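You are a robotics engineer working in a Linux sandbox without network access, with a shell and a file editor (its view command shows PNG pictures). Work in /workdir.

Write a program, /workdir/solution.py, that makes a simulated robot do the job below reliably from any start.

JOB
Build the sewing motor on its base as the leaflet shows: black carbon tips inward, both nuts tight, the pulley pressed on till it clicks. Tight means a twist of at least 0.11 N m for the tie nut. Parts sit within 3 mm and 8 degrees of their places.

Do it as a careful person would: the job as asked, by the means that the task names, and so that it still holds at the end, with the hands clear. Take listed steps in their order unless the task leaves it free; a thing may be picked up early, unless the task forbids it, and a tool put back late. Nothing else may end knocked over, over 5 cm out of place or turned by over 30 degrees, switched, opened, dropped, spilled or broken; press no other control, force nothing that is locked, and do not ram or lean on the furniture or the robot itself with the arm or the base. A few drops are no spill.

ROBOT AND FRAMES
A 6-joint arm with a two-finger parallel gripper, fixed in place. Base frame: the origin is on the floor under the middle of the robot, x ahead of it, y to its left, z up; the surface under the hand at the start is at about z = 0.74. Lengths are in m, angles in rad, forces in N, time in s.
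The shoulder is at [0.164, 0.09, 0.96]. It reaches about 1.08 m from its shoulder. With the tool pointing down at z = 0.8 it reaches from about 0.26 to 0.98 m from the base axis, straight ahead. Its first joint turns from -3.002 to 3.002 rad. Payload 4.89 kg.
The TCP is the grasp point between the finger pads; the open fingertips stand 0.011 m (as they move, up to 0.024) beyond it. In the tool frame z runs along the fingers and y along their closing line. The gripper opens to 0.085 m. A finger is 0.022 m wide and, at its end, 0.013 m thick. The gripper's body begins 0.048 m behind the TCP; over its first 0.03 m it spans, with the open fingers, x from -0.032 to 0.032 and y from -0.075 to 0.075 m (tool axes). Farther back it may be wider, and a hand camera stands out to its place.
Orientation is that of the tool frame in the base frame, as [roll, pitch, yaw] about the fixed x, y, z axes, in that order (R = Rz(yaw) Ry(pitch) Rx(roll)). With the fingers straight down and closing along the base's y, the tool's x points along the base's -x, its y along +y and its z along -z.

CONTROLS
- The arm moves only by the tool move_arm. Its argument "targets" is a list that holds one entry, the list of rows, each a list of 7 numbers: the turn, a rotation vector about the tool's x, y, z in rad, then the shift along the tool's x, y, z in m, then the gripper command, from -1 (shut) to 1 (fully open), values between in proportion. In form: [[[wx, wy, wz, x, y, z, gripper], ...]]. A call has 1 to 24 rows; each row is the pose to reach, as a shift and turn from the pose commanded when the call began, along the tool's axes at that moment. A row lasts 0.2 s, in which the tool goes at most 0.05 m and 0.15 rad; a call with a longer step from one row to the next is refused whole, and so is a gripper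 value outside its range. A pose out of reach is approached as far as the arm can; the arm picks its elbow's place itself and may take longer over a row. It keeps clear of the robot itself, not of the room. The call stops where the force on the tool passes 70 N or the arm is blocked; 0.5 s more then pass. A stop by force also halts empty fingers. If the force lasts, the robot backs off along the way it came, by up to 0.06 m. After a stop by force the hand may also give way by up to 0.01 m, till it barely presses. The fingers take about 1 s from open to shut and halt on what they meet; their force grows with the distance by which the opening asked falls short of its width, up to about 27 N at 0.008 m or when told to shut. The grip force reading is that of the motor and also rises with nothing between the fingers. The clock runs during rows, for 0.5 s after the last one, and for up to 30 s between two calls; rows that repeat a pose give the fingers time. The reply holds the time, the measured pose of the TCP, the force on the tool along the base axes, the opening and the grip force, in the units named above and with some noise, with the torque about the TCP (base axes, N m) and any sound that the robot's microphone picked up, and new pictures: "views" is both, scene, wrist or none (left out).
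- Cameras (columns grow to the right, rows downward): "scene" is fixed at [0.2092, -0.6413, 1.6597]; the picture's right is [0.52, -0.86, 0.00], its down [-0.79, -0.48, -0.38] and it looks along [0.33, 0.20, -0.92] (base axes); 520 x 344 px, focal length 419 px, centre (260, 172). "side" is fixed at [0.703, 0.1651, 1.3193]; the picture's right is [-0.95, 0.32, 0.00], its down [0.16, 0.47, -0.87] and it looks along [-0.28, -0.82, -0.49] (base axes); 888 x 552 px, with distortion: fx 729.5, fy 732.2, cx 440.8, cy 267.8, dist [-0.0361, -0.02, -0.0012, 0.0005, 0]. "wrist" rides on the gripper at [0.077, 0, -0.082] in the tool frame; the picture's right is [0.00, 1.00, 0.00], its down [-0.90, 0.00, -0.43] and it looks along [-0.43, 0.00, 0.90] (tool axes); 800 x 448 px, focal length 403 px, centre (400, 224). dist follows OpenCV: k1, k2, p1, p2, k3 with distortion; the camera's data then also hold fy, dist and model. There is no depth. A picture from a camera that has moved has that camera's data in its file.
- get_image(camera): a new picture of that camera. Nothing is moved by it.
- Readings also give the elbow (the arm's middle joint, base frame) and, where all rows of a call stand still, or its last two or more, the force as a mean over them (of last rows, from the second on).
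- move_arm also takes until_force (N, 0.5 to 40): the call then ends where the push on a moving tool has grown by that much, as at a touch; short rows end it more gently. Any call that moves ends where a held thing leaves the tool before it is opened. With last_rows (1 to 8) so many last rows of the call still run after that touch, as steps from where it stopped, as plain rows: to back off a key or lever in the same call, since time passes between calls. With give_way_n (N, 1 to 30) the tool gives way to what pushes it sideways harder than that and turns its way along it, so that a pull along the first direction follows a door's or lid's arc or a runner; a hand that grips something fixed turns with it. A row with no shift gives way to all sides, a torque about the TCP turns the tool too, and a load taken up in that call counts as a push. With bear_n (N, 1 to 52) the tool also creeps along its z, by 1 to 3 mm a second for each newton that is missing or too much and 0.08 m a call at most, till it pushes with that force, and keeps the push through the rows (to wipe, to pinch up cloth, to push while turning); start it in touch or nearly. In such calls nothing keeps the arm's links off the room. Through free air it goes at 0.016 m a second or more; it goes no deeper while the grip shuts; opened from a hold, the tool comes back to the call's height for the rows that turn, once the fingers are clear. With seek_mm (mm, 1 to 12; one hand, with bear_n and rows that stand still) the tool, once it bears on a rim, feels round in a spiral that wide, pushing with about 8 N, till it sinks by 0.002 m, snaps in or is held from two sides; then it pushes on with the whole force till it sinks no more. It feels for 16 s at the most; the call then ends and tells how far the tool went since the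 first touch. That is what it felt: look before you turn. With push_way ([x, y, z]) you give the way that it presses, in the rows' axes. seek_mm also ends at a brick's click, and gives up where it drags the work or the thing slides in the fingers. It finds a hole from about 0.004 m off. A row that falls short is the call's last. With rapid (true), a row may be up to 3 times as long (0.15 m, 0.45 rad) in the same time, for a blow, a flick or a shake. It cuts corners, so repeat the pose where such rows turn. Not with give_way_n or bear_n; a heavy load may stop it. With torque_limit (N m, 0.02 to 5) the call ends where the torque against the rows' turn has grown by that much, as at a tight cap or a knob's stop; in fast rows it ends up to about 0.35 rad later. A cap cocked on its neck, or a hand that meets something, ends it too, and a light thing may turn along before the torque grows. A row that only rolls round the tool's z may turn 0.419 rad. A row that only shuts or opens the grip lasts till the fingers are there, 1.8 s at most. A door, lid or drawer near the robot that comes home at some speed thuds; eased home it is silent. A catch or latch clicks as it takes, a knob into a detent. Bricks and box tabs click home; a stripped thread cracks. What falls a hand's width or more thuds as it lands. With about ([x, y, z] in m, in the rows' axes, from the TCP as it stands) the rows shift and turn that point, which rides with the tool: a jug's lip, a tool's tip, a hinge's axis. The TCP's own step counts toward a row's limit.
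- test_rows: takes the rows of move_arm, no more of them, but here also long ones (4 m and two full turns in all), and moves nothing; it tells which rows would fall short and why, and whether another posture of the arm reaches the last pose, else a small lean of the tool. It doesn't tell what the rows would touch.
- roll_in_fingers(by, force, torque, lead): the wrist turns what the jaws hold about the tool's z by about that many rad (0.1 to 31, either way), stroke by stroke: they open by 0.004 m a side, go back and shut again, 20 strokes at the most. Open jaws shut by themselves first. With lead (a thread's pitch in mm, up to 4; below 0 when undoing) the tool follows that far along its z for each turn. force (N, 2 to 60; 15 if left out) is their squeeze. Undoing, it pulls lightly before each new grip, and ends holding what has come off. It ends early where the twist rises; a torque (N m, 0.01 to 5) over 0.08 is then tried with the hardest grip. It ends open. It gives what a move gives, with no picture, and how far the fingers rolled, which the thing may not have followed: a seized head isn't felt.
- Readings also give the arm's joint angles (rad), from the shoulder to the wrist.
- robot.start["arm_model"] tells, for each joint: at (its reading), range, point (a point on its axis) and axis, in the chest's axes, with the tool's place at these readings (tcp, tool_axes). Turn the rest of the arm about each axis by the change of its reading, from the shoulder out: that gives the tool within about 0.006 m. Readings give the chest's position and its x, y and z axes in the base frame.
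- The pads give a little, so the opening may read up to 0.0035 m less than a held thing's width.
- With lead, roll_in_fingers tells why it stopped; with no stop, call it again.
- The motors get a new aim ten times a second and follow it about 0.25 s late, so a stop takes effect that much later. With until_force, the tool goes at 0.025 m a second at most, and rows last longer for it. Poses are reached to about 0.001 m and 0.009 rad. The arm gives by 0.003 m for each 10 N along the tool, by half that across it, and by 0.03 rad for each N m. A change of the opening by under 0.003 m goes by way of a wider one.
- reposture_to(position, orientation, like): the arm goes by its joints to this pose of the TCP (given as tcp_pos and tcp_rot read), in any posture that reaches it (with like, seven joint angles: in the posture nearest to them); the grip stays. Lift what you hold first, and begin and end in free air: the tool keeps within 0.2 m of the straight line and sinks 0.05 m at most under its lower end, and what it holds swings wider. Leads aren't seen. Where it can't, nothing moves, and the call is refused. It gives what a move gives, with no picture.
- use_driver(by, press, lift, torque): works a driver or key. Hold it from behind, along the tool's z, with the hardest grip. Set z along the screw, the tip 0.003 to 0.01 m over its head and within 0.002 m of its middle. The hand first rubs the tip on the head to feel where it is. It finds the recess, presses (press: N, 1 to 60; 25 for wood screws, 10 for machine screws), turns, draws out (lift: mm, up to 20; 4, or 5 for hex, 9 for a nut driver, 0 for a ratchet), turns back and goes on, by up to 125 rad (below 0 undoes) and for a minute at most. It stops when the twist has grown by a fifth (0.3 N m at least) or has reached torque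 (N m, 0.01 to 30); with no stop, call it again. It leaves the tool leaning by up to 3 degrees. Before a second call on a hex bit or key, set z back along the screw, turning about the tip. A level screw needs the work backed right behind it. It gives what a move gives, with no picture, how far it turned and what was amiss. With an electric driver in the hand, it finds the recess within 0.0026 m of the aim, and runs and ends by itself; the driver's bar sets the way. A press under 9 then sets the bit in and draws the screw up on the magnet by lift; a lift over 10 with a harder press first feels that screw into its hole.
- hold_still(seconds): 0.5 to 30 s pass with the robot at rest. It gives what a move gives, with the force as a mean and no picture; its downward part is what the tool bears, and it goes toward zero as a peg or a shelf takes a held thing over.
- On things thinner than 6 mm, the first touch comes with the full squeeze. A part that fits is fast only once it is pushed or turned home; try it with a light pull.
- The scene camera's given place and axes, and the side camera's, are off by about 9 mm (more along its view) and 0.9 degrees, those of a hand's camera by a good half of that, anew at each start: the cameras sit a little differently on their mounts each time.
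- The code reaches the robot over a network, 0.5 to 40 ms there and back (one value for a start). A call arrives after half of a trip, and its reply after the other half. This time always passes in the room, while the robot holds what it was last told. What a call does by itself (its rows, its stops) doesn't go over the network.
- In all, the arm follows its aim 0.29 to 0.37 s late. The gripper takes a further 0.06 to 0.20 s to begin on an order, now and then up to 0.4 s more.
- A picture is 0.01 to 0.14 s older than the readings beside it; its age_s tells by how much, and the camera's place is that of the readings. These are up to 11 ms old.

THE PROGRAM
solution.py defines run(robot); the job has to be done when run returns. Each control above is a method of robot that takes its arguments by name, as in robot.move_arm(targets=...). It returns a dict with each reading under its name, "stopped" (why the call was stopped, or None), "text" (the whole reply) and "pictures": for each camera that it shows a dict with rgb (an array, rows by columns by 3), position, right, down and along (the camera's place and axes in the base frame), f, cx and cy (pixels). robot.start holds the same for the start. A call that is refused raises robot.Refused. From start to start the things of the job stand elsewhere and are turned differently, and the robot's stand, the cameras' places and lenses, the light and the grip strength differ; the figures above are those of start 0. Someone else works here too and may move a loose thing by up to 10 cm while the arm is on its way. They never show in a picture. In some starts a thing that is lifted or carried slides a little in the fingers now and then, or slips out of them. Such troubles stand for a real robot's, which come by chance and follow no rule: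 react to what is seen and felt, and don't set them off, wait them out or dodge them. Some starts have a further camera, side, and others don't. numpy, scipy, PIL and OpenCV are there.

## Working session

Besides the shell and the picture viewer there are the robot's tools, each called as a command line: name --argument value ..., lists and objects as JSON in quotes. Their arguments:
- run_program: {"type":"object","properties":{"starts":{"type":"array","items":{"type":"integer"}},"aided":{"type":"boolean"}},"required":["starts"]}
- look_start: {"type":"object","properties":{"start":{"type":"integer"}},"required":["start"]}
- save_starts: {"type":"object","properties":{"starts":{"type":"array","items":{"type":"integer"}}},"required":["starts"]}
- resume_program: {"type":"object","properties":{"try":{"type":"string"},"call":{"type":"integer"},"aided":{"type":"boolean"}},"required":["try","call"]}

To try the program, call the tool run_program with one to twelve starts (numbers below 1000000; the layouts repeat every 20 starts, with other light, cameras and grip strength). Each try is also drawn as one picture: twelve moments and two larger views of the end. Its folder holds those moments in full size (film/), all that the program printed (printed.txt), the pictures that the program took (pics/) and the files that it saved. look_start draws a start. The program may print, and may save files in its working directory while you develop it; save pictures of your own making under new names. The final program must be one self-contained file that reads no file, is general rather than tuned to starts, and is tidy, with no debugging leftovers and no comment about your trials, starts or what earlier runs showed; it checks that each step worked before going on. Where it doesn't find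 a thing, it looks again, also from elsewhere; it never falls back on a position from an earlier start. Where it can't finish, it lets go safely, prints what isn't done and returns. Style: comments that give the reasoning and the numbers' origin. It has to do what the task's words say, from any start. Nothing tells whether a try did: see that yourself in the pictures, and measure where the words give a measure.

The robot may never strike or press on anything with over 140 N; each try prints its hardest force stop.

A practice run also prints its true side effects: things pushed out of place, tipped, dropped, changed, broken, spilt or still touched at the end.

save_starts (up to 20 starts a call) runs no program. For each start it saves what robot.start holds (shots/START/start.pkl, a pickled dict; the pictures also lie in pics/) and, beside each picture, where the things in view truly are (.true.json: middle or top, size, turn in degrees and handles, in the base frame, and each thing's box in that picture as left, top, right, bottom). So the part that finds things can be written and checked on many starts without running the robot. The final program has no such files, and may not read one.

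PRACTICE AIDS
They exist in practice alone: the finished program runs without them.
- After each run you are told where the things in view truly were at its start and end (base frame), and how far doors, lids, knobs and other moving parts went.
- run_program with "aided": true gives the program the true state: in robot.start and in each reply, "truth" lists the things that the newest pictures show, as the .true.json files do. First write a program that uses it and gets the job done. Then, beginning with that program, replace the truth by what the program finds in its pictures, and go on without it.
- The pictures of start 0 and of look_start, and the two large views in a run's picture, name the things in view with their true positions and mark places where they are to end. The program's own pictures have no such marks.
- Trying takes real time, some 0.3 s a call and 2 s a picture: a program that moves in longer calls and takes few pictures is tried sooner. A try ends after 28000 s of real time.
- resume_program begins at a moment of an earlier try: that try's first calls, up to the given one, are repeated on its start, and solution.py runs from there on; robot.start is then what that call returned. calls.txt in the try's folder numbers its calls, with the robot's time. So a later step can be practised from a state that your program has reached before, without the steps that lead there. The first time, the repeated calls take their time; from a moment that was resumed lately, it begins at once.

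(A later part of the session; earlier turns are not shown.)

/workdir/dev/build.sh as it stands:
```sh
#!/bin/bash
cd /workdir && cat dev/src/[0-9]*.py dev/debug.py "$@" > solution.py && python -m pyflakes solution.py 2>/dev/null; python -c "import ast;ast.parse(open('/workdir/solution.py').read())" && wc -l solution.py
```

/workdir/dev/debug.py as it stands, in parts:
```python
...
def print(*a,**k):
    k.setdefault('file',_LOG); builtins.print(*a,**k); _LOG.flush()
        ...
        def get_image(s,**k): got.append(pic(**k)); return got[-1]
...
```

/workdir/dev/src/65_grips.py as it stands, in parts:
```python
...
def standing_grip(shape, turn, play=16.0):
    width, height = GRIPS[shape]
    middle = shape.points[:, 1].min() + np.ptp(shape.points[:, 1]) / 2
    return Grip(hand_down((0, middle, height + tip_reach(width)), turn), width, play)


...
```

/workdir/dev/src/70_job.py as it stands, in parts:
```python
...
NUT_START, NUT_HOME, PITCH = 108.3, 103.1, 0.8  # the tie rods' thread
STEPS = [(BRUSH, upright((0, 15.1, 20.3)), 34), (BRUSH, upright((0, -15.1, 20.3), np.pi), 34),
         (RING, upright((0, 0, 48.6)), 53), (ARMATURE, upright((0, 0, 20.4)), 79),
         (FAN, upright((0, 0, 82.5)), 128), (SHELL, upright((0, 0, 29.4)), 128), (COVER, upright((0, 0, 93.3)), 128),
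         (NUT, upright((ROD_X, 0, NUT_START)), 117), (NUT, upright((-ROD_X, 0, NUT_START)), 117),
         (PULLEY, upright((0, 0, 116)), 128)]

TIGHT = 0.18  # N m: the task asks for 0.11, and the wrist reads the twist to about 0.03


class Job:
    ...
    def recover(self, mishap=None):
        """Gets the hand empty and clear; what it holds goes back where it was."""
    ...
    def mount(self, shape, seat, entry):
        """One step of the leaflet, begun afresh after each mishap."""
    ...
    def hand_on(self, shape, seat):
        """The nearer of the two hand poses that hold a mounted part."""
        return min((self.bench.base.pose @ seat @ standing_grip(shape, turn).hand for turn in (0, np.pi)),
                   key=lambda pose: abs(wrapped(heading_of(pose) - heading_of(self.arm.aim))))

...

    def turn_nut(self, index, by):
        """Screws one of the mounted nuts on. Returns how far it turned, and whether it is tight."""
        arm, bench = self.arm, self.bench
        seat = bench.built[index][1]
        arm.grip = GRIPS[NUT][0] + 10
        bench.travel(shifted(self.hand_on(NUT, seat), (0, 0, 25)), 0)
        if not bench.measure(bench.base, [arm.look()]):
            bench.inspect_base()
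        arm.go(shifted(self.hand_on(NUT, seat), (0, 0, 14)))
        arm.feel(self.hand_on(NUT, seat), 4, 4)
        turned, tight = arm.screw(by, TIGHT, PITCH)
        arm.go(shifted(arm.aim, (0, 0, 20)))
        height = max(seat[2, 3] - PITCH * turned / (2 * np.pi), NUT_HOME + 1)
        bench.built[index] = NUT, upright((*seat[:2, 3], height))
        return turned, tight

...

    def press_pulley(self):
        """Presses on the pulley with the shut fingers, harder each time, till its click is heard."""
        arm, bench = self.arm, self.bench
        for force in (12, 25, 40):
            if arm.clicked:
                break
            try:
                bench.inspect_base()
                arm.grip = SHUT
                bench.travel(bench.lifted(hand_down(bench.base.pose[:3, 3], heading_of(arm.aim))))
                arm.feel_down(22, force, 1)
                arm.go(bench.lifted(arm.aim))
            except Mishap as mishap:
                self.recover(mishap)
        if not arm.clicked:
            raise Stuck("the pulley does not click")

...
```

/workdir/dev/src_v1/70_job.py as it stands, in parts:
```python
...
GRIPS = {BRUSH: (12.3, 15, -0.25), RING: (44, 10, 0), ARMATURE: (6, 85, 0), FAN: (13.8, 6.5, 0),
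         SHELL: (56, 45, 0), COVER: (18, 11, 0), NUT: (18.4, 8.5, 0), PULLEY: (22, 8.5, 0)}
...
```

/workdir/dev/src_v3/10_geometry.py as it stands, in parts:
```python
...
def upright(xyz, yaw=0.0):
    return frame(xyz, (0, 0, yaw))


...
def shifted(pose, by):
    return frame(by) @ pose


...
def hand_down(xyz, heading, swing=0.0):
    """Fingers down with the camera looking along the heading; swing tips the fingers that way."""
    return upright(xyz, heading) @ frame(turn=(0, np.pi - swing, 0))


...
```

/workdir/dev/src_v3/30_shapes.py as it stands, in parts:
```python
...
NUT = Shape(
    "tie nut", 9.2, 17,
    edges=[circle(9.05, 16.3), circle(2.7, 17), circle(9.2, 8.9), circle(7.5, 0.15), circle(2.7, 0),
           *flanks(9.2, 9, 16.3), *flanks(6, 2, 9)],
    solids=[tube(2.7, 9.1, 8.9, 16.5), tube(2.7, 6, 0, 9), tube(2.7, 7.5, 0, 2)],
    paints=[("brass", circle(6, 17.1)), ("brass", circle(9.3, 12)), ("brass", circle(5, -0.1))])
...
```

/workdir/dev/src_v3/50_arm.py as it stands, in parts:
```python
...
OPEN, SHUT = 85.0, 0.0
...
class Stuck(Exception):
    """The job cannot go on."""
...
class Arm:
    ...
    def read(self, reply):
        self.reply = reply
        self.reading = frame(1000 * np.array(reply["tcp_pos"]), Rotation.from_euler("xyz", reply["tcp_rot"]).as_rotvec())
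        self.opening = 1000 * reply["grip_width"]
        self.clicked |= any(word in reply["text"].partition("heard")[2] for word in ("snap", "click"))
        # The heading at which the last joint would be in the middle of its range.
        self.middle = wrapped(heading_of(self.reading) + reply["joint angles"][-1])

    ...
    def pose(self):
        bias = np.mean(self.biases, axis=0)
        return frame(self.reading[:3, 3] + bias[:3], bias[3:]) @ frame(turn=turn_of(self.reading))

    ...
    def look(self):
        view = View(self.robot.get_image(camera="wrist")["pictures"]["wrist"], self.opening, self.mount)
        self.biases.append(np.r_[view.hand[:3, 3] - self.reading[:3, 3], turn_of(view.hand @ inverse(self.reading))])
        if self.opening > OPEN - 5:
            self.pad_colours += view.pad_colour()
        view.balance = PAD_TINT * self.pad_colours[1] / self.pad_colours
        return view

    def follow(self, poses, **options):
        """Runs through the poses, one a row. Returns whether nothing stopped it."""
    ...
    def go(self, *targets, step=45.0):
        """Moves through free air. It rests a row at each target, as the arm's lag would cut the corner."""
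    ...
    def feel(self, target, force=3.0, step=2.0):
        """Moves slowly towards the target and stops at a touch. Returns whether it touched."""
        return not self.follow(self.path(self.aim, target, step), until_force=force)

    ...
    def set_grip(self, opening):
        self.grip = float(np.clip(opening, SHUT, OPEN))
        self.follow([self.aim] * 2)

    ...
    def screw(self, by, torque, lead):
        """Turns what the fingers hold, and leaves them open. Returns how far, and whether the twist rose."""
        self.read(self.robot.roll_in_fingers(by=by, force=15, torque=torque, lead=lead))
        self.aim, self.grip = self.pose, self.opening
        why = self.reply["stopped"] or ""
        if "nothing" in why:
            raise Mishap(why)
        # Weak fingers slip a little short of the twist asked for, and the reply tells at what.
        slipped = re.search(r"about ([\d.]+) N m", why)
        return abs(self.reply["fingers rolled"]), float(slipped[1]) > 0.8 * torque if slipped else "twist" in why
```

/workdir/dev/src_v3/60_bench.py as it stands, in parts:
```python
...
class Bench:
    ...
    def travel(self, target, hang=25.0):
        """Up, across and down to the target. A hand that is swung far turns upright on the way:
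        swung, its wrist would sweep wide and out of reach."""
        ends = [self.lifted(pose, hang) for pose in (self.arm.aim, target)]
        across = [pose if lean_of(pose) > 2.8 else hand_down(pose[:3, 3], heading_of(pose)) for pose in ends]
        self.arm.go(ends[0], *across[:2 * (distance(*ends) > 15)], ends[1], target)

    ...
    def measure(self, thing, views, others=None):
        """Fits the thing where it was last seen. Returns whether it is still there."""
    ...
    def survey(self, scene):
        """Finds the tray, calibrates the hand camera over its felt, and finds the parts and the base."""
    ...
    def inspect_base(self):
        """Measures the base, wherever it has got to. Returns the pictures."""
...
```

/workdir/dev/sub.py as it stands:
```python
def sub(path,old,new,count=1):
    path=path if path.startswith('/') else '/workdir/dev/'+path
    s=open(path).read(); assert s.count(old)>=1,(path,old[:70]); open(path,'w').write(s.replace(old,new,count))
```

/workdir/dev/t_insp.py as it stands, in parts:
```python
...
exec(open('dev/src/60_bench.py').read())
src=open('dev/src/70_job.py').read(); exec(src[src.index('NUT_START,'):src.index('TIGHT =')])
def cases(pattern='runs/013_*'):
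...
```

resume_program --try "021_start141" --call 246

```text
start 141: the program ran to its end; ended at 712 s after 128 calls; force stops 0; side effects: none; picture: runs/022_start141/film.png
truly, at the start (base frame, m): motor base middle [0.624, -0.426, 0.798], turned -155.0 degrees; carbon brush middle [0.45, -0.463, 0.758], turned -134.0 degrees; carbon brush middle [0.417, -0.498, 0.758], turned -134.0 degrees; field ring middle [0.553, -0.583, 0.761], turned 46.0 degrees; armature middle [0.491, -0.648, 0.799], turned 46.0 degrees; motor fan middle [0.492, -0.525, 0.752], turned 46.0 degrees; motor shell middle [0.432, -0.709, 0.78], turned -134.0 degrees; end cover middle [0.429, -0.596, 0.756], turned 46.0 degrees; tie nut middle [0.364, -0.553, 0.754], turned 46.0 degrees; tie nut middle [0.322, -0.597, 0.754], turned 46.0 degrees; belt pulley middle [0.364, -0.658, 0.754], turned 46.0 degrees
truly, at the end (base frame, m): motor base middle [0.614, -0.403, 0.798], turned -149.0 degrees; carbon brush middle [0.607, -0.39, 0.773], turned 31.0 degrees; carbon brush middle [0.622, -0.416, 0.773], turned -150.0 degrees; field ring middle [0.614, -0.403, 0.804], turned 31.0 degrees; armature middle [0.614, -0.403, 0.815], turned 119.0 degrees; motor fan middle [0.614, -0.403, 0.829], turned 135.0 degrees; motor shell middle [0.613, -0.403, 0.804], turned -36.0 degrees; end cover middle [0.613, -0.402, 0.844], turned 31.0 degrees; tie nut middle [0.36, -0.558, 0.754], turned 36.0 degrees; tie nut middle [0.316, -0.597, 0.754], turned 69.0 degrees; belt pulley middle [0.364, -0.658, 0.754], turned 46.0 degrees; yellow t-shirt middle [0.994, -0.359, 0.777]; leaflet middle [0.702, -0.729, 0.873], turned -136.0 degrees; motor parts tray middle [0.442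, -0.594, 0.754], turned -134.0 degrees
```

```bash
cd /workdir; d=$(ls -d runs/022*); echo $d; cat $d/log.txt $d/printed.txt | cut -c1-260
```

```text
runs/022_start141
j6 -1.021 free [-0.03, 0.0, 0.0, 0.02, -0.01, 0.0, 0.02, 0.03]
0 [-0.01, -0.02] ('shut', 0.0, 17.2) (0.0, -0.03, -0.01) (0.0, 0.03, 0.01) (0.07, 0.0, 0.0) (-0.01, -0.04, 0.01) F [-0.1, 0.4, 0.2] w 0.0
1 [0.01, 0.01] ('shut', -0.04, 17.0) (-0.05, -0.01, 0.02) (0.0, -0.04, -0.01) (0.01, -0.01, -0.03) (0.01, 0.02, 0.02) F [0.6, -0.2, 0.0] w 0.0
2 [0.02, 0.0] ('shut', -0.03, 17.1) (-0.01, 0.0, 0.01) (0.01, -0.02, -0.01) (-0.01, 0.02, -0.01) (0.01, 0.02, -0.02) F [-0.3, 0.0, -0.2] w 0.2
3 [0.03, -0.02] ('shut', 0.02, 16.8) (0.01, 0.01, -0.01) (0.0, 0.01, 0.02) (0.02, 0.0, 0.01) (0.01, 0.04, -0.01) F [-0.2, 1.7, -0.6] w 0.0
4 [0.0, -0.02] ('shut', 0.02, 17.1) (-0.02, -0.03, -0.02) (0.0, 0.02, 0.0) (0.0, 0.01, -0.03) (-0.01, 0.0, 0.0) F [-0.2, -0.3, -0.2] w 0.3
5 [0.0, -0.01] ('shut', -0.04, 17.0) (0.02, -0.02, 0.02) (0.01, -0.02, 0.02) (-0.02, 0.0, -0.03) (-0.01, 0.01, 0.0) F [0.1, -0.1, -0.7] w 0.0
6 [0.01, 0.02] ('shut', 0.0, 17.3) (0.01, 0.02, -0.01) (-0.01, -0.01, -0.01) (0.01, -0.01, 0.03) (-0.02, -0.02, 0.0) F [-0.6, 0.4, 1.9] w 0.0
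time: 710.8
tcp_pos: [0.72, -0.421, 0.8456]
tcp_rot: [3.135, 0.045, 2.621]
wrist_force: [-0.6, 0.4, 1.9]
mean force: [-0.05, -0.02, -0.17]
moment: [-0.02, 0.01, 0.0]
grip_width: 0.0
finger_force: 17.2
joint angles: [-0.745, 0.808, 0.0, 1.211, 2.063, 1.553, -0.225]
elbow: [0.2904, -0.2027, 1.2523]
chest position: [0.0, 0.0001, 0.9599]
chest axes: [[1.0, 0.0, 0.0], [0.0, 1.0, 0.0], [0.0, 0.0, 1.0]]
```

```bash
cd /workdir; cat > dev/x9.py <<'E'

def _build(self):
    arm,bench=self.arm,self.bench; bench.survey(arm.reply["pictures"]["scene"])
    for shape,seat,entry in STEPS[5:9]: self.mount(shape,seat,entry)
    for i in (2,3,2,3): self.turn_nut(i,16)
    def mz(n):
        v=[]
        for _ in range(n): arm.read(arm.robot.hold_still(seconds=0.5)); v.append(-100*arm.reply['moment'][2])
        return v
    for i,n in ((2,2),(3,2),(2,3),(3,3)):
        seat=bench.built[i][1]; arm.grip=28; bench.travel(shifted(self.hand_on(NUT,seat),(0,0,25)),0); bench.measure(bench.base,[arm.look()])
        h=bench.base.pose@seat@standing_grip(NUT,0).hand; home=hand_down(h[:3,3],arm.middle); arm.go(shifted(home,(0,0,14))); arm.feel(home,4,4)
        print('NUT',i,'free',np.mean(mz(10)).round(1))
        for stroke in range(n):
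            arm.set_grip(27); arm.go(home@upright((0,0,0),-1.2)); arm.set_grip(SHUT); row=[]
            for k in range(6):
                arm.follow([arm.aim@upright((0,0,0),a) for a in (0.1,0.2,0.3,0.4)]); v=[-100*arm.reply['moment'][2],*mz(7)]; row.append(f'{np.mean(v[:4]):.0f}/{np.mean(v[4:]):.0f}')
            print('  ',*row,'F',arm.reply['wrist_force'],'w',round(arm.opening,1),arm.reply['finger_force'])
        arm.set_grip(27); arm.go(shifted(arm.aim,(0,0,20)))
Job.build=_build
E
dev/build.sh dev/x9.py; rm -rf runs/022*
```

```text
1716 solution.py
```

run_program --starts '[141,130,139,140]' --aided true

```text
start 141: the program ran to its end; ended at 1163 s after 699 calls; force stops 0; side effects: none; picture: runs/023_start141/film.png
truly, at the start (base frame, m): motor base middle [0.624, -0.426, 0.798], turned -155.0 degrees; carbon brush middle [0.45, -0.463, 0.758], turned -134.0 degrees; carbon brush middle [0.417, -0.498, 0.758], turned -134.0 degrees; field ring middle [0.553, -0.583, 0.761], turned 46.0 degrees; armature middle [0.491, -0.648, 0.799], turned 46.0 degrees; motor fan middle [0.492, -0.525, 0.752], turned 46.0 degrees; motor shell middle [0.432, -0.709, 0.78], turned -134.0 degrees; end cover middle [0.429, -0.596, 0.756], turned 46.0 degrees; tie nut middle [0.364, -0.553, 0.754], turned 46.0 degrees; tie nut middle [0.322, -0.597, 0.754], turned 46.0 degrees; belt pulley middle [0.364, -0.658, 0.754], turned 46.0 degrees
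truly, at the end (base frame, m): motor base middle [0.624, -0.426, 0.798], turned -155.0 degrees; carbon brush middle [0.45, -0.463, 0.758], turned -134.0 degrees; carbon brush middle [0.417, -0.498, 0.758], turned -134.0 degrees; field ring middle [0.553, -0.583, 0.761], turned 46.0 degrees; armature middle [0.491, -0.648, 0.799], turned 46.0 degrees; motor fan middle [0.492, -0.525, 0.752], turned 46.0 degrees; motor shell middle [0.624, -0.426, 0.804], turned -63.0 degrees; end cover middle [0.624, -0.427, 0.844], turned 25.0 degrees; tie nut middle [0.659, -0.41, 0.852], turned 76.0 degrees; tie nut middle [0.59, -0.442, 0.852], turned -85.0 degrees; belt pulley middle [0.364, -0.658, 0.754], turned 46.0 degrees; motor parts tray middle [0.442, -0.594, 0.754], turned -134.0 degrees; leaflet middle [0.702, -0.729, 0.873], turned -136.0 degrees
built 4

start 130: the program ran to its end; ended at 1470 s after 784 calls; force stops 0; side effects: none; picture: runs/023_start130/film.png
truly, at the start (base frame, m): motor base middle [0.621, -0.44, 0.798], turned -148.0 degrees; carbon brush middle [0.445, -0.46, 0.758], turned -135.0 degrees; carbon brush middle [0.411, -0.494, 0.758], turned -135.0 degrees; field ring middle [0.546, -0.581, 0.761], turned 45.0 degrees; armature middle [0.482, -0.645, 0.799], turned 45.0 degrees; motor fan middle [0.486, -0.522, 0.752], turned 45.0 degrees; motor shell middle [0.422, -0.705, 0.78], turned -135.0 degrees; end cover middle [0.422, -0.592, 0.756], turned 45.0 degrees; tie nut middle [0.357, -0.548, 0.754], turned 45.0 degrees; tie nut middle [0.315, -0.591, 0.754], turned 45.0 degrees; belt pulley middle [0.356, -0.653, 0.754], turned 45.0 degrees
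truly, at the end (base frame, m): motor base middle [0.621, -0.44, 0.798], turned -148.0 degrees; carbon brush middle [0.445, -0.46, 0.758], turned -135.0 degrees; carbon brush middle [0.411, -0.494, 0.758], turned -135.0 degrees; field ring middle [0.546, -0.581, 0.761], turned 45.0 degrees; armature middle [0.482, -0.645, 0.799], turned 45.0 degrees; motor fan middle [0.486, -0.522, 0.752], turned 45.0 degrees; motor shell middle [0.621, -0.44, 0.804], turned 119.0 degrees; end cover middle [0.62, -0.44, 0.844], turned 31.0 degrees; tie nut middle [0.588, -0.459, 0.852], turned 86.0 degrees; tie nut middle [0.653, -0.42, 0.852], turned -140.0 degrees; belt pulley middle [0.356, -0.653, 0.754], turned 45.0 degrees; leaflet middle [0.778, -0.66, 0.873], turned -135.0 degrees; motor parts tray middle [0.435, -0.591, 0.754], turned -135.0 degrees
built 4

start 139: the program ran to its end; ended at 1145 s after 695 calls; force stops 0; side effects: none; picture: runs/023_start139/film.png
truly, at the start (base frame, m): motor base middle [0.611, -0.396, 0.798], turned -132.0 degrees; carbon brush middle [0.445, -0.46, 0.758], turned -135.0 degrees; carbon brush middle [0.411, -0.494, 0.758], turned -135.0 degrees; field ring middle [0.546, -0.581, 0.761], turned 45.0 degrees; armature middle [0.482, -0.645, 0.799], turned 45.0 degrees; motor fan middle [0.486, -0.522, 0.752], turned 45.0 degrees; motor shell middle [0.422, -0.705, 0.78], turned -135.0 degrees; end cover middle [0.422, -0.592, 0.756], turned 45.0 degrees; tie nut middle [0.357, -0.548, 0.754], turned 45.0 degrees; tie nut middle [0.315, -0.591, 0.754], turned 45.0 degrees; belt pulley middle [0.356, -0.653, 0.754], turned 45.0 degrees
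truly, at the end (base frame, m): motor base middle [0.611, -0.396, 0.798], turned -132.0 degrees; carbon brush middle [0.445, -0.46, 0.758], turned -135.0 degrees; carbon brush middle [0.411, -0.494, 0.758], turned -135.0 degrees; field ring middle [0.546, -0.581, 0.761], turned 45.0 degrees; armature middle [0.482, -0.645, 0.799], turned 45.0 degrees; motor fan middle [0.486, -0.522, 0.752], turned 45.0 degrees; motor shell middle [0.611, -0.396, 0.804], turned 141.0 degrees; end cover middle [0.611, -0.395, 0.844], turned 48.0 degrees; tie nut middle [0.636, -0.368, 0.852], turned -98.0 degrees; tie nut middle [0.585, -0.424, 0.852], turned -119.0 degrees; belt pulley middle [0.356, -0.653, 0.754], turned 45.0 degrees; motor parts tray middle [0.435, -0.591, 0.754], turned -135.0 degrees; leaflet middle [0.788, -0.647, 0.873], turned -128.0 degrees
built 4

start 140: the program ran to its end; ended at 1296 s after 739 calls; force stops 0; side effects: none; picture: runs/023_start140/film.png
truly, at the start (base frame, m): motor base middle [0.647, -0.435, 0.798], turned -122.0 degrees; carbon brush middle [0.446, -0.455, 0.758], turned -135.0 degrees; carbon brush middle [0.413, -0.489, 0.758], turned -135.0 degrees; field ring middle [0.548, -0.576, 0.761], turned 45.0 degrees; armature middle [0.485, -0.64, 0.799], turned 45.0 degrees; motor fan middle [0.488, -0.517, 0.752], turned 45.0 degrees; motor shell middle [0.425, -0.701, 0.78], turned -135.0 degrees; end cover middle [0.424, -0.588, 0.756], turned 45.0 degrees; tie nut middle [0.359, -0.544, 0.754], turned 45.0 degrees; tie nut middle [0.317, -0.587, 0.754], turned 45.0 degrees; belt pulley middle [0.358, -0.649, 0.754], turned 45.0 degrees; motor parts tray middle [0.437, -0.586, 0.754], turned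 -135.0 degrees
truly, at the end (base frame, m): motor base middle [0.646, -0.436, 0.798], turned -123.0 degrees; carbon brush middle [0.446, -0.455, 0.758], turned -135.0 degrees; carbon brush middle [0.413, -0.489, 0.758], turned -135.0 degrees; field ring middle [0.548, -0.576, 0.761], turned 45.0 degrees; armature middle [0.485, -0.64, 0.799], turned 45.0 degrees; motor fan middle [0.488, -0.517, 0.752], turned 45.0 degrees; motor shell middle [0.646, -0.436, 0.804], turned 143.0 degrees; end cover middle [0.647, -0.437, 0.844], turned -123.0 degrees; tie nut middle [0.626, -0.468, 0.852], turned -106.0 degrees; tie nut middle [0.667, -0.404, 0.852], turned -104.0 degrees; belt pulley middle [0.358, -0.649, 0.754], turned 45.0 degrees; leaflet middle [0.796, -0.646, 0.873], turned -123.0 degrees; motor parts tray middle [0.437, -0.586, 0.754], turned -135.0 degrees; yellow t-shirt middle [0.994, -0.359, 0.777]
built 4
```

```bash
cd /workdir; for d in runs/02[23]*; do echo $d; sed -n '/^NUT/,$p' $d/log.txt | grep -v "^Not" | cut -c1-160; done
```

```text
runs/023_start130
NUT 2 free -0.4
   -0/-2 -1/-2 -1/-0 -1/0 -1/-1 -1/0 F [2.1, 1.9, 0.7] w 17.9 21.0
   0/0 0/1 1/3 1/1 0/3 -2/0 F [2.0, 2.0, -0.5] w 18.1 20.6
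NUT 3 free 1.2
   -1/-2 0/-1 -1/-1 -2/-0 -2/1 -1/-1 F [-1.1, -1.9, 0.2] w 18.2 20.8
   -2/2 0/2 1/3 0/2 1/1 -2/2 F [-0.9, -0.1, 1.1] w 17.5 20.2
NUT 2 free -0.5
   -1/-2 -2/-4 -6/-3 -8/-4 -6/-4 -0/2 F [0.1, 0.2, -0.8] w 17.9 21.0
   -3/0 -2/0 -4/-3 -7/-6 -2/1 -2/1 F [0.7, -0.2, 0.5] w 18.1 21.0
   0/2 -1/1 -5/-1 -7/-7 -0/4 -2/1 F [-0.2, 0.1, 0.2] w 17.8 20.9
NUT 3 free 0.7
   -3/-2 -6/-2 -2/1 -7/-4 0/4 -4/-1 F [0.3, 0.5, -0.1] w 18.1 20.7
   -0/2 -6/-2 -6/-2 -1/2 1/0 -6/-2 F [0.3, 0.7, -0.3] w 18.0 20.7
   -2/0 -4/-4 -7/-7 2/2 -4/2 -7/-2 F [1.6, 1.9, -0.2] w 18.0 20.6
END 1469.7 4 cpu 236
runs/023_start139
NUT 2 free 0.5
   -0/-1 0/-1 -0/-2 -1/-1 -1/0 -1/-1 F [-3.3, -0.5, -0.6] w 17.6 26.0
   -2/0 -0/1 1/2 1/2 0/1 -2/-1 F [-3.4, 1.3, -0.2] w 17.7 25.9
NUT 3 free 0.2
   -2/1 -2/-1 2/0 -1/2 -0/0 -0/0 F [-3.8, -1.4, -0.1] w 18.2 25.8
   0/1 0/2 2/2 -1/2 2/3 2/1 F [-0.6, 0.7, 0.3] w 17.5 26.1
NUT 2 free -0.6
   0/-1 1/3 -2/1 -7/-4 -2/1 -9/-5 F [-0.5, 0.3, -0.7] w 17.4 26.4
   -6/-4 -7/-6 -1/4 -3/0 -9/-6 -6/-4 F [-0.9, -3.6, 0.3] w 17.6 25.3
   -9/-7 -2/-2 0/1 -8/-2 -9/-6 -1/1 F [-0.8, 0.1, -0.4] w 17.3 25.6
NUT 3 free -0.6
   -2/-5 -1/-1 -4/-3 -5/-3 0/2 -6/-4 F [-3.2, 1.6, 0.4] w 17.4 25.5
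   -7/-5 -2/2 -7/-3 -5/-6 2/2 -4/-0 F [-3.3, 0.1, 0.9] w 18.2 25.8
   0/2 -5/0 -9/-6 -3/-1 0/1 -5/-2 F [-2.9, 0.8, 0.0] w 17.9 25.8
END 1145.0 4 cpu 78
runs/023_start140
NUT 2 free -0.6
   1/0 -1/-2 1/1 -1/0 1/1 -1/3 F [0.3, -0.1, 0.3] w 18.1 43.2
   0/1 -1/1 0/2 2/1 -1/0 -0/1 F [-0.6, 0.1, 0.1] w 17.5 44.1
NUT 3 free 0.5
   -2/0 2/3 0/1 -1/1 0/2 0/2 F [-0.3, 0.1, 0.3] w 17.8 43.8
   -0/-2 1/-2 -2/-1 -1/-1 -2/-1 -0/-2 F [0.3, -0.8, -3.1] w 17.7 43.1
NUT 2 free 0.0
   -4/-2 -0/-1 -5/-2 -10/-4 -15/-9 -22/-8 F [3.4, -0.6, -1.6] w 17.4 43.2
   -16/-10 -10/-3 -6/2 -15/-8 -17/-8 -6/-0 F [4.3, 0.4, -0.8] w 17.3 44.7
   -14/-7 -4/3 -11/3 -16/-8 -13/-8 -12/-5 F [4.2, 1.1, -0.2] w 17.6 44.1
NUT 3 free -0.3
   -4/-2 -4/-3 -7/-5 -4/-1 -10/-4 -14/-7 F [-0.7, 0.5, 0.7] w 17.5 43.5
   -13/-5 -12/-2 -3/4 -10/3 -18/-9 -13/-8 F [-3.5, 0.8, 0.7] w 17.1 43.9
   -15/-10 -5/2 -6/3 -13/-1 -14/-6 -5/2 F [-1.3, -0.2, -0.5] w 17.4 44.2
END 1295.7 4 cpu 103
runs/023_start141
NUT 2 free -0.5
   -2/2 -4/0 1/0 -2/0 1/2 0/-2 F [0.5, 2.6, -0.3] w 17.8 21.0
   1/3 1/1 0/2 -2/1 2/2 1/1 F [-0.2, 0.0, 0.4] w 17.4 21.2
NUT 3 free -0.7
   3/0 2/0 0/2 0/0 2/1 2/2 F [-0.2, 0.5, -0.5] w 18.0 21.0
   0/1 1/0 -1/-2 -0/-1 -1/-2 2/2 F [0.9, 0.6, -0.3] w 17.4 20.4
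NUT 2 free -0.1
   -2/-0 -2/-2 -5/-4 0/1 -9/-5 2/1 F [4.0, -0.6, 0.7] w 17.5 21.3
   -5/-2 2/2 -3/1 -5/-3 -6/-4 2/1 F [0.3, 0.6, -0.2] w 17.7 20.6
   -3/-2 0/3 -3/1 -4/-5 -6/-4 2/4 F [-1.5, -1.5, -0.2] w 17.7 20.6
NUT 3 free -0.4
   -1/-1 -2/-0 -5/-3 -4/-2 -6/-5 1/1 F [-0.6, -0.4, 0.1] w 17.7 20.8
   -1/-0 2/3 -4/-1 -8/-4 -1/1 1/2 F [-0.1, -0.4, -0.3] w 18.0 20.9
   2/2 -1/-0 -6/-4 -8/-5 0/1 -2/2 F [-2.5, 0.9, 0.2] w 18.0 20.8
END 1163.1 4 cpu 82
```

```bash
cd /workdir; cat > dev/x9.py <<'E'

def _build(self):
    arm,bench=self.arm,self.bench; bench.survey(arm.reply["pictures"]["scene"])
    for shape,seat,entry in STEPS[5:9]: self.mount(shape,seat,entry)
    def yaws():
        T=arm.robot.get_image(camera='scene')['truth']
        if isinstance(T,dict): T=T.get('things') or sum([v['things'] if isinstance(v,dict) else v for v in T.values()],[])
        out=[]
        for i in (2,3):
            p=(bench.base.pose@bench.built[i][1])[:2,3]; t=[t for t in T if t['name']=='tie nut' and np.linalg.norm(1000*np.array(t['centre'][:2])-p)<15]
            out.append(t[0]['yaw'] if t else np.nan)
        return np.array(out)
    arm.go(shifted(arm.aim,(0,0,80))); y0=yaws(); print('Y0',y0)
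    def ang(): return (y0-yaws()-150)%360+150
    def screw(by,torque,lead):
        arm.read(arm.robot.roll_in_fingers(by=by,force=60,torque=torque,lead=lead)); arm.aim,arm.grip=arm.pose,arm.opening
        print('  roll',arm.reply['fingers rolled'],arm.reply['strokes'],(arm.reply['stopped'] or '')[-22:],ang()); return arm.reply['fingers rolled'],False
    arm.screw=screw
    for i,by in ((2,18),(3,18),(2,17.5),(3,17.5)): self.turn_nut(i,by)
    def mz(n):
        v=[]
        for _ in range(n): arm.read(arm.robot.hold_still(seconds=0.5)); v.append(100*arm.reply['moment'][2])
        return v
    def onto(i,back):
        seat=bench.built[i][1]; arm.grip=28; bench.travel(shifted(self.hand_on(NUT,seat),(0,0,25)),0)
        h=bench.base.pose@seat@standing_grip(NUT,0).hand; home=hand_down(h[:3,3],arm.middle+back); arm.go(shifted(home,(0,0,14))); arm.feel(home,4,4); arm.set_grip(SHUT)
    def off(): arm.set_grip(27); arm.go(shifted(arm.aim,(0,0,20)))
    onto(2,0); strong=arm.reply['finger_force']>33; print('F',arm.reply['finger_force']); off()
    if strong:
        for i in (2,3)*5:
            onto(i,0.4); row=[]
            for k in range(5):
                arm.follow([arm.aim@upright((0,0,0),0.14)]); v=[100*arm.reply['moment'][2],*mz(1)]; row.append(f'{ang()[i-2]:.0f}:{np.mean(v):.0f}')
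            print('NUT',i,*row); off()
    else:
        for i in (2,3)*3: self.turn_nut(i,6)
        for i in (2,3)*2:
            onto(i,2); arm.follow([arm.aim@upright((0,0,0),0.41*k) for k in range(1,10)]); print('FAST',i,ang()); off()
        for i in (2,3)*2:
            onto(i,1); arm.follow([arm.aim@upright((0,0,0),0.08*k) for k in range(1,25)]); print('SLOW',i,ang()); off()
Job.build=_build; TIGHT=0.2
E
dev/build.sh dev/x9.py
```

```text
1737 solution.py
```

run_program --starts '[141,101,140,123]' --aided true

```text
start 141: the program ran to its end; ended at 907 s after 243 calls; force stops 0; side effects: none; picture: runs/024_start141/film.png
truly, at the start (base frame, m): motor base middle [0.624, -0.426, 0.798], turned -155.0 degrees; carbon brush middle [0.45, -0.463, 0.758], turned -134.0 degrees; carbon brush middle [0.417, -0.498, 0.758], turned -134.0 degrees; field ring middle [0.553, -0.583, 0.761], turned 46.0 degrees; armature middle [0.491, -0.648, 0.799], turned 46.0 degrees; motor fan middle [0.492, -0.525, 0.752], turned 46.0 degrees; motor shell middle [0.432, -0.709, 0.78], turned -134.0 degrees; end cover middle [0.429, -0.596, 0.756], turned 46.0 degrees; tie nut middle [0.364, -0.553, 0.754], turned 46.0 degrees; tie nut middle [0.322, -0.597, 0.754], turned 46.0 degrees; belt pulley middle [0.364, -0.658, 0.754], turned 46.0 degrees
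truly, at the end (base frame, m): motor base middle [0.624, -0.425, 0.798], turned -156.0 degrees; carbon brush middle [0.45, -0.463, 0.758], turned -134.0 degrees; carbon brush middle [0.417, -0.498, 0.758], turned -134.0 degrees; field ring middle [0.553, -0.583, 0.761], turned 46.0 degrees; armature middle [0.491, -0.648, 0.799], turned 46.0 degrees; motor fan middle [0.492, -0.525, 0.752], turned 46.0 degrees; motor shell middle [0.624, -0.426, 0.804], turned -67.0 degrees; end cover middle [0.624, -0.426, 0.844], turned 24.0 degrees; tie nut middle [0.589, -0.441, 0.852], turned 91.0 degrees; tie nut middle [0.659, -0.41, 0.852], turned -121.0 degrees; belt pulley middle [0.364, -0.658, 0.754], turned 46.0 degrees; motor parts tray middle [0.442, -0.594, 0.754], turned -134.0 degrees; leaflet middle [0.702, -0.729, 0.873], turned -136.0 degrees
built 4

start 101: the program ran to its end; ended at 781 s after 345 calls; force stops 0; side effects: none; picture: runs/024_start101/film.png
truly, at the start (base frame, m): motor base middle [0.625, -0.426, 0.798], turned -155.0 degrees; carbon brush middle [0.45, -0.463, 0.758], turned -134.0 degrees; carbon brush middle [0.417, -0.498, 0.758], turned -134.0 degrees; field ring middle [0.553, -0.583, 0.761], turned 46.0 degrees; armature middle [0.491, -0.648, 0.799], turned 46.0 degrees; motor fan middle [0.493, -0.525, 0.752], turned 46.0 degrees; motor shell middle [0.432, -0.709, 0.78], turned -134.0 degrees; end cover middle [0.43, -0.596, 0.756], turned 46.0 degrees; tie nut middle [0.364, -0.553, 0.754], turned 46.0 degrees; tie nut middle [0.322, -0.597, 0.754], turned 46.0 degrees; belt pulley middle [0.364, -0.658, 0.754], turned 46.0 degrees
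truly, at the end (base frame, m): motor base middle [0.624, -0.426, 0.798], turned -155.0 degrees; carbon brush middle [0.45, -0.463, 0.758], turned -134.0 degrees; carbon brush middle [0.417, -0.498, 0.758], turned -134.0 degrees; field ring middle [0.553, -0.583, 0.761], turned 46.0 degrees; armature middle [0.491, -0.648, 0.799], turned 46.0 degrees; motor fan middle [0.493, -0.525, 0.752], turned 46.0 degrees; motor shell middle [0.624, -0.426, 0.804], turned -68.0 degrees; end cover middle [0.624, -0.426, 0.845], turned 25.0 degrees; tie nut middle [0.59, -0.442, 0.853], turned 178.0 degrees; tie nut middle [0.659, -0.41, 0.852], turned -88.0 degrees; belt pulley middle [0.364, -0.658, 0.754], turned 46.0 degrees; motor parts tray middle [0.442, -0.594, 0.754], turned -134.0 degrees; leaflet middle [0.702, -0.729, 0.873], turned -136.0 degrees
built 4

start 140: the program ran to its end; ended at 795 s after 345 calls; force stops 0; side effects: none; picture: runs/024_start140/film.png
truly, at the start (base frame, m): motor base middle [0.647, -0.435, 0.798], turned -122.0 degrees; carbon brush middle [0.446, -0.455, 0.758], turned -135.0 degrees; carbon brush middle [0.413, -0.489, 0.758], turned -135.0 degrees; field ring middle [0.548, -0.576, 0.761], turned 45.0 degrees; armature middle [0.485, -0.64, 0.799], turned 45.0 degrees; motor fan middle [0.488, -0.517, 0.752], turned 45.0 degrees; motor shell middle [0.425, -0.701, 0.78], turned -135.0 degrees; end cover middle [0.424, -0.588, 0.756], turned 45.0 degrees; tie nut middle [0.359, -0.544, 0.754], turned 45.0 degrees; tie nut middle [0.317, -0.587, 0.754], turned 45.0 degrees; belt pulley middle [0.358, -0.649, 0.754], turned 45.0 degrees; motor parts tray middle [0.437, -0.586, 0.754], turned -135.0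 degrees
truly, at the end (base frame, m): motor base middle [0.646, -0.433, 0.798], turned -124.0 degrees; carbon brush middle [0.446, -0.455, 0.758], turned -135.0 degrees; carbon brush middle [0.413, -0.489, 0.758], turned -135.0 degrees; field ring middle [0.548, -0.576, 0.761], turned 45.0 degrees; armature middle [0.485, -0.64, 0.799], turned 45.0 degrees; motor fan middle [0.488, -0.517, 0.752], turned 45.0 degrees; motor shell middle [0.646, -0.432, 0.804], turned 142.0 degrees; end cover middle [0.646, -0.432, 0.844], turned 55.0 degrees; tie nut middle [0.625, -0.464, 0.852], turned -32.0 degrees; tie nut middle [0.668, -0.401, 0.852], turned -16.0 degrees; belt pulley middle [0.358, -0.649, 0.754], turned 45.0 degrees; leaflet middle [0.796, -0.646, 0.873], turned -123.0 degrees; motor parts tray middle [0.437, -0.586, 0.754], turned -135.0 degrees; yellow t-shirt middle [0.994, -0.359, 0.777]
built 4

start 123: the program ran to its end; ended at 970 s after 246 calls; force stops 0; side effects: none; picture: runs/024_start123/film.png
truly, at the start (base frame, m): motor base middle [0.605, -0.425, 0.798], turned -127.0 degrees; carbon brush middle [0.446, -0.459, 0.758], turned -141.0 degrees; carbon brush middle [0.409, -0.489, 0.758], turned -141.0 degrees; field ring middle [0.532, -0.591, 0.761], turned 39.0 degrees; armature middle [0.462, -0.647, 0.799], turned 39.0 degrees; motor fan middle [0.48, -0.526, 0.752], turned 39.0 degrees; motor shell middle [0.396, -0.701, 0.78], turned -141.0 degrees; end cover middle [0.408, -0.588, 0.756], turned 39.0 degrees; tie nut middle [0.348, -0.537, 0.754], turned 39.0 degrees; tie nut middle [0.302, -0.575, 0.754], turned 39.0 degrees; belt pulley middle [0.335, -0.641, 0.754], turned 39.0 degrees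; motor parts tray middle [0.421, -0.588, 0.754], turned -141.0 degrees
truly, at the end (base frame, m): motor base middle [0.605, -0.425, 0.798], turned -127.0 degrees; carbon brush middle [0.446, -0.459, 0.758], turned -141.0 degrees; carbon brush middle [0.409, -0.489, 0.758], turned -141.0 degrees; field ring middle [0.532, -0.591, 0.761], turned 39.0 degrees; armature middle [0.462, -0.647, 0.799], turned 39.0 degrees; motor fan middle [0.48, -0.526, 0.752], turned 39.0 degrees; motor shell middle [0.605, -0.425, 0.804], turned 145.0 degrees; end cover middle [0.605, -0.425, 0.844], turned 53.0 degrees; tie nut middle [0.582, -0.455, 0.852], turned -55.0 degrees; tie nut middle [0.628, -0.395, 0.852], turned -87.0 degrees; belt pulley middle [0.335, -0.641, 0.754], turned 39.0 degrees; leaflet middle [0.741, -0.673, 0.873], turned -144.0 degrees; motor parts tray middle [0.421, -0.588, 0.754], turned -141.0 degrees
built 4
```

```bash
cd /workdir; for d in runs/024*; do echo $d; sed -n '/^Y0/,$p' $d/log.txt | grep -v "^Not" | cut -c1-160; done
```

```text
runs/024_start101
Y0 [-79. 115.]
  roll 17.994 7  [311. 360.]
  roll 16.581 6  [311. 230.]
  roll 16.406 6  [170. 230.]
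  roll 16.581 6  [170. 457.]
F 42.0
NUT 2 178:2 186:-2 194:2 202:2 210:4
NUT 3 465:2 473:-0 481:-2 489:2 497:2
NUT 2 218:0 226:2 234:1 242:2 250:2
NUT 3 505:2 153:4 161:4 169:0 177:-2
NUT 2 258:2 266:4 274:0 282:4 290:1
NUT 3 185:3 193:-0 201:0 209:0 217:2
NUT 2 298:3 305:0 313:2 321:-1 329:1
NUT 3 225:2 233:2 241:3 249:1 257:2
NUT 2 337:1 345:-1 353:2 362:-0 369:3
NUT 3 265:4 273:0 281:-0 289:0 297:5
END 780.8 4 cpu 102
runs/024_start123
Y0 [-38. -37.]
  roll 16.93 6  [248. 360.]
  roll 17.104 6  [248. 259.]
  roll 16.93 6  [502. 259.]
  roll 17.104 6  [502. 155.]
F 20.4
  roll 6.004 3  [407. 155.]
  roll 6.004 3  [407. 370.]
  roll 6.004 4  [408. 370.]
  roll 6.004 5  [408. 373.]
  roll 6.004 5  [408. 373.]
  roll 6.004 3  [409. 375.]
FAST 2 [409. 375.]
FAST 3 [409. 376.]
FAST 2 [409. 376.]
FAST 3 [409. 376.]
SLOW 2 [409. 376.]
SLOW 3 [409. 377.]
SLOW 2 [409. 377.]
SLOW 3 [409. 378.]
END 969.6 4 cpu 102
runs/024_start140
Y0 [-34. -35.]
  roll 16.93 6  [249. 360.]
  roll 17.104 6  [249. 260.]
  roll 16.93 6  [502. 260.]
  roll 17.104 6  [502. 157.]
F 43.9
NUT 2 150:0 158:2 166:-0 174:-0 182:3
NUT 3 165:2 174:2 181:3 190:2 198:3
NUT 2 190:0 199:-0 206:-2 214:2 222:2
NUT 3 206:1 214:-0 222:2 229:0 238:2
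NUT 2 230:2 238:2 246:1 254:0 262:2
NUT 3 245:2 253:-0 261:2 269:-1 277:-0
NUT 2 270:1 278:3 286:1 294:4 302:3
NUT 3 286:3 294:2 301:0 309:2 318:2
NUT 2 310:4 318:2 326:0 334:2 342:4
NUT 3 325:0 333:0 341:2 349:4 357:3
END 795.4 4 cpu 103
runs/024_start141
Y0 [-65. 115.]
  roll 17.994 7  [311. 360.]
  roll 16.581 6  [311. 229.]
  roll 16.406 6  [174. 229.]
  roll 16.581 6  [174. 456.]
F 20.7
  roll 6.004 3  [414. 456.]
  roll 6.004 3  [414. 371.]
  roll 6.004 3  [414. 371.]
  roll 6.004 3  [414. 375.]
  roll 6.004 3  [415. 375.]
  roll 6.004 3  [415. 377.]
FAST 2 [415. 377.]
FAST 3 [415. 380.]
FAST 2 [416. 380.]
FAST 3 [416. 382.]
SLOW 2 [416. 382.]
SLOW 3 [416. 383.]
SLOW 2 [416. 383.]
SLOW 3 [416. 384.]
END 906.9 4 cpu 104
```

```bash
cd /workdir/dev; python - <<'E'
exec(open('/workdir/dev/sub.py').read())
s=open('src/70_job.py').read()
a=s.index('    def turn_nut'); b=s.index('    def press_pulley')
s=s[:a]+'''    def turn_nut(self, index, by, torque):
        """Screws one of the mounted nuts on, by that much at most. Returns whether it took that twist."""
        arm, bench = self.arm, self.bench
        seat = bench.built[index][1]
        try:
            arm.grip = GRIPS[NUT][0] + 10
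            bench.travel(shifted(self.hand_on(NUT, seat), (0, 0, 25)), 0)
            if not bench.measure(bench.base, [arm.look()]):
                bench.inspect_base()
            arm.go(shifted(self.hand_on(NUT, seat), (0, 0, 14)))
            arm.feel(self.hand_on(NUT, seat), 4, 4)
            turned, felt = arm.screw(by, torque, PITCH)
            arm.go(shifted(arm.aim, (0, 0, 20)))
        except Mishap as mishap:
            self.recover(mishap)
            return False
        height = max(seat[2, 3] - PITCH * turned / (2 * np.pi), NUT_HOME + 1)
        bench.built[index] = NUT, upright((*seat[:2, 3], height))
        return felt

    def tighten_nuts(self):
        """Runs the nuts down in turn, as one tightened alone tips the cover up under the other.
        Once both bite they are pulled up firmly, and then each has to stand the task's twist."""
        nuts = [index for index, (shape, _) in enumerate(self.bench.built) if shape is NUT]
        for _ in range(9):
            if all([self.turn_nut(index, 16, TIGHT) for index in nuts]):
                for index in 2 * nuts:
                    self.turn_nut(index, 3, FIRM)
                if all(self.turn_nut(index, 3, TIGHT) for index in nuts):
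                    return
        raise Stuck("the nuts do not get tight")

'''+s[b:]
open('src/70_job.py','w').write(s)
sub('src/70_job.py','''TIGHT = 0.18  # N m: the task asks for 0.11, and the wrist reads the twist to about 0.03
''','''# N m. The wrist reads the task's twist only to about 0.04, so twice as much is asked for;
# weak fingers slip before that, at about 0.14.
TIGHT, FIRM = 0.11, 0.22
''')
sub('src/50_arm.py','''        """Turns what the fingers hold, and leaves them open. Returns how far, and whether the twist rose."""
        self.read(self.robot.roll_in_fingers(by=by, force=15,''','''        """Turns what is between the fingers with their hardest grip, and leaves them open.
        Returns how far they rolled, and whether the twist reached the torque."""
        self.read(self.robot.roll_in_fingers(by=by, force=60,''')
sub('src/50_arm.py','''        # Weak fingers slip a little short of the twist asked for, and the reply tells at what.
''','''        # Where the fingers slip, the reply tells at what twist.
''')
sub('src/50_arm.py','''float(slipped[1]) > 0.8 * torque''','''float(slipped[1]) >= torque''')
s=open('x9.py').read()
a=s.index('    def screw('); b=s.index('    def mz(')
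s=s[:a]+'''    _s=arm.screw
    def screw(by,torque,lead):
        o=_s(by,torque,lead); print('  roll',by,torque,o,arm.reply['strokes'],(arm.reply['stopped'] or '')[-18:],ang()); return o
    arm.screw=screw
'''+s[b:]
a=s.index('    onto(2,0); strong'); 
s=s[:a]+'''    onto(2,0); strong=arm.reply['finger_force']>43; print('F',arm.reply['finger_force']); off()
    if strong:
        for i,by in ((2,16),(3,16),(2,16),(3,16),(2,5.2),(3,5.2)): self.turn_nut(i,by,0.2)
        for i in (2,3)*4:
            onto(i,0.4); row=[]
            for k in range(4):
                arm.follow([arm.aim@upright((0,0,0),0.14)]); v=[100*arm.reply['moment'][2],*mz(1)]; row.append(f'{ang()[i-2]:.0f}:{v[0]:.0f}/{v[1]:.0f}')
            print('NUT',i,*row); off()
    else: self.tighten_nuts()
Job.build=_build
'''
open('x9.py','w').write(s)
E
cd ..; dev/build.sh dev/x9.py
```

```text
1735 solution.py
```

run_program --starts '[141,101,140,123]' --aided true

```text
start 141: the program ran to its end; ended at 801 s after 191 calls; force stops 0; side effects: none; picture: runs/025_start141/film.png
truly, at the start (base frame, m): motor base middle [0.624, -0.426, 0.798], turned -155.0 degrees; carbon brush middle [0.45, -0.463, 0.758], turned -134.0 degrees; carbon brush middle [0.417, -0.498, 0.758], turned -134.0 degrees; field ring middle [0.553, -0.583, 0.761], turned 46.0 degrees; armature middle [0.491, -0.648, 0.799], turned 46.0 degrees; motor fan middle [0.492, -0.525, 0.752], turned 46.0 degrees; motor shell middle [0.432, -0.709, 0.78], turned -134.0 degrees; end cover middle [0.429, -0.596, 0.756], turned 46.0 degrees; tie nut middle [0.364, -0.553, 0.754], turned 46.0 degrees; tie nut middle [0.322, -0.597, 0.754], turned 46.0 degrees; belt pulley middle [0.364, -0.658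, 0.754], turned 46.0 degrees
truly, at the end (base frame, m): motor base middle [0.624, -0.425, 0.798], turned -155.0 degrees; carbon brush middle [0.45, -0.463, 0.758], turned -134.0 degrees; carbon brush middle [0.417, -0.498, 0.758], turned -134.0 degrees; field ring middle [0.553, -0.583, 0.761], turned 46.0 degrees; armature middle [0.491, -0.648, 0.799], turned 46.0 degrees; motor fan middle [0.492, -0.525, 0.752], turned 46.0 degrees; motor shell middle [0.625, -0.426, 0.804], turned -64.0 degrees; end cover middle [0.624, -0.426, 0.844], turned 24.0 degrees; tie nut middle [0.59, -0.441, 0.852], turned 100.0 degrees; tie nut middle [0.659, -0.409, 0.852], turned -118.0 degrees; belt pulley middle [0.364, -0.658, 0.754], turned 46.0 degrees; motor parts tray middle [0.442, -0.594, 0.754], turned -134.0 degrees; leaflet middle [0.702, -0.729, 0.873], turned -136.0 degrees
built 4

start 101: the program ran to its end; ended at 247 s after 91 calls; force stops 0; side effects: none; picture: runs/025_start101/film.png
truly, at the start (base frame, m): motor base middle [0.625, -0.426, 0.798], turned -155.0 degrees; carbon brush middle [0.45, -0.463, 0.758], turned -134.0 degrees; carbon brush middle [0.417, -0.498, 0.758], turned -134.0 degrees; field ring middle [0.553, -0.583, 0.761], turned 46.0 degrees; armature middle [0.491, -0.648, 0.799], turned 46.0 degrees; motor fan middle [0.493, -0.525, 0.752], turned 46.0 degrees; motor shell middle [0.432, -0.709, 0.78], turned -134.0 degrees; end cover middle [0.43, -0.596, 0.756], turned 46.0 degrees; tie nut middle [0.364, -0.553, 0.754], turned 46.0 degrees; tie nut middle [0.322, -0.597, 0.754], turned 46.0 degrees; belt pulley middle [0.364, -0.658, 0.754], turned 46.0 degrees
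truly, at the end (base frame, m): motor base middle [0.626, -0.419, 0.798], turned -160.0 degrees; carbon brush middle [0.45, -0.463, 0.758], turned -134.0 degrees; carbon brush middle [0.417, -0.498, 0.758], turned -134.0 degrees; field ring middle [0.553, -0.583, 0.761], turned 46.0 degrees; armature middle [0.491, -0.648, 0.799], turned 46.0 degrees; motor fan middle [0.493, -0.525, 0.752], turned 46.0 degrees; motor shell middle [0.626, -0.419, 0.804], turned -76.0 degrees; end cover middle [0.627, -0.42, 0.844], turned 20.0 degrees; tie nut middle [0.364, -0.553, 0.754], turned 46.0 degrees; tie nut middle [0.662, -0.406, 0.857], turned -71.0 degrees; belt pulley middle [0.364, -0.658, 0.754], turned 46.0 degrees
built 2

start 140: the program ran to its end; ended at 858 s after 312 calls; force stops 0; side effects: none; picture: runs/025_start140/film.png
truly, at the start (base frame, m): motor base middle [0.647, -0.435, 0.798], turned -122.0 degrees; carbon brush middle [0.446, -0.455, 0.758], turned -135.0 degrees; carbon brush middle [0.413, -0.489, 0.758], turned -135.0 degrees; field ring middle [0.548, -0.576, 0.761], turned 45.0 degrees; armature middle [0.485, -0.64, 0.799], turned 45.0 degrees; motor fan middle [0.488, -0.517, 0.752], turned 45.0 degrees; motor shell middle [0.425, -0.701, 0.78], turned -135.0 degrees; end cover middle [0.424, -0.588, 0.756], turned 45.0 degrees; tie nut middle [0.359, -0.544, 0.754], turned 45.0 degrees; tie nut middle [0.317, -0.587, 0.754], turned 45.0 degrees; belt pulley middle [0.358, -0.649, 0.754], turned 45.0 degrees; motor parts tray middle [0.437, -0.586, 0.754], turned -135.0 degrees
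truly, at the end (base frame, m): motor base middle [0.647, -0.436, 0.798], turned -123.0 degrees; carbon brush middle [0.446, -0.455, 0.758], turned -135.0 degrees; carbon brush middle [0.413, -0.489, 0.758], turned -135.0 degrees; field ring middle [0.548, -0.576, 0.761], turned 45.0 degrees; armature middle [0.485, -0.64, 0.799], turned 45.0 degrees; motor fan middle [0.488, -0.517, 0.752], turned 45.0 degrees; motor shell middle [0.647, -0.436, 0.804], turned 143.0 degrees; end cover middle [0.648, -0.435, 0.844], turned 57.0 degrees; tie nut middle [0.627, -0.468, 0.852], turned -77.0 degrees; tie nut middle [0.668, -0.404, 0.852], turned -61.0 degrees; belt pulley middle [0.358, -0.649, 0.754], turned 45.0 degrees; leaflet middle [0.796, -0.646, 0.873], turned -123.0 degrees; motor parts tray middle [0.437, -0.586, 0.754], turned -135.0 degrees; yellow t-shirt middle [0.994, -0.359, 0.777]
built 4

start 123: the program ran to its end; ended at 800 s after 192 calls; force stops 0; side effects: none; picture: runs/025_start123/film.png
truly, at the start (base frame, m): motor base middle [0.605, -0.425, 0.798], turned -127.0 degrees; carbon brush middle [0.446, -0.459, 0.758], turned -141.0 degrees; carbon brush middle [0.409, -0.489, 0.758], turned -141.0 degrees; field ring middle [0.532, -0.591, 0.761], turned 39.0 degrees; armature middle [0.462, -0.647, 0.799], turned 39.0 degrees; motor fan middle [0.48, -0.526, 0.752], turned 39.0 degrees; motor shell middle [0.396, -0.701, 0.78], turned -141.0 degrees; end cover middle [0.408, -0.588, 0.756], turned 39.0 degrees; tie nut middle [0.348, -0.537, 0.754], turned 39.0 degrees; tie nut middle [0.302, -0.575, 0.754], turned 39.0 degrees; belt pulley middle [0.335, -0.641, 0.754], turned 39.0 degrees; motor parts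 tray middle [0.421, -0.588, 0.754], turned -141.0 degrees
truly, at the end (base frame, m): motor base middle [0.605, -0.425, 0.798], turned -127.0 degrees; carbon brush middle [0.446, -0.459, 0.758], turned -141.0 degrees; carbon brush middle [0.409, -0.489, 0.758], turned -141.0 degrees; field ring middle [0.532, -0.591, 0.761], turned 39.0 degrees; armature middle [0.462, -0.647, 0.799], turned 39.0 degrees; motor fan middle [0.48, -0.526, 0.752], turned 39.0 degrees; motor shell middle [0.605, -0.425, 0.804], turned 147.0 degrees; end cover middle [0.605, -0.425, 0.844], turned 53.0 degrees; tie nut middle [0.582, -0.455, 0.852], turned -47.0 degrees; tie nut middle [0.628, -0.394, 0.852], turned -91.0 degrees; belt pulley middle [0.335, -0.641, 0.754], turned 39.0 degrees; leaflet middle [0.741, -0.673, 0.873], turned -144.0 degrees; motor parts tray middle [0.421, -0.588, 0.754], turned -141.0 degrees
built 4
```

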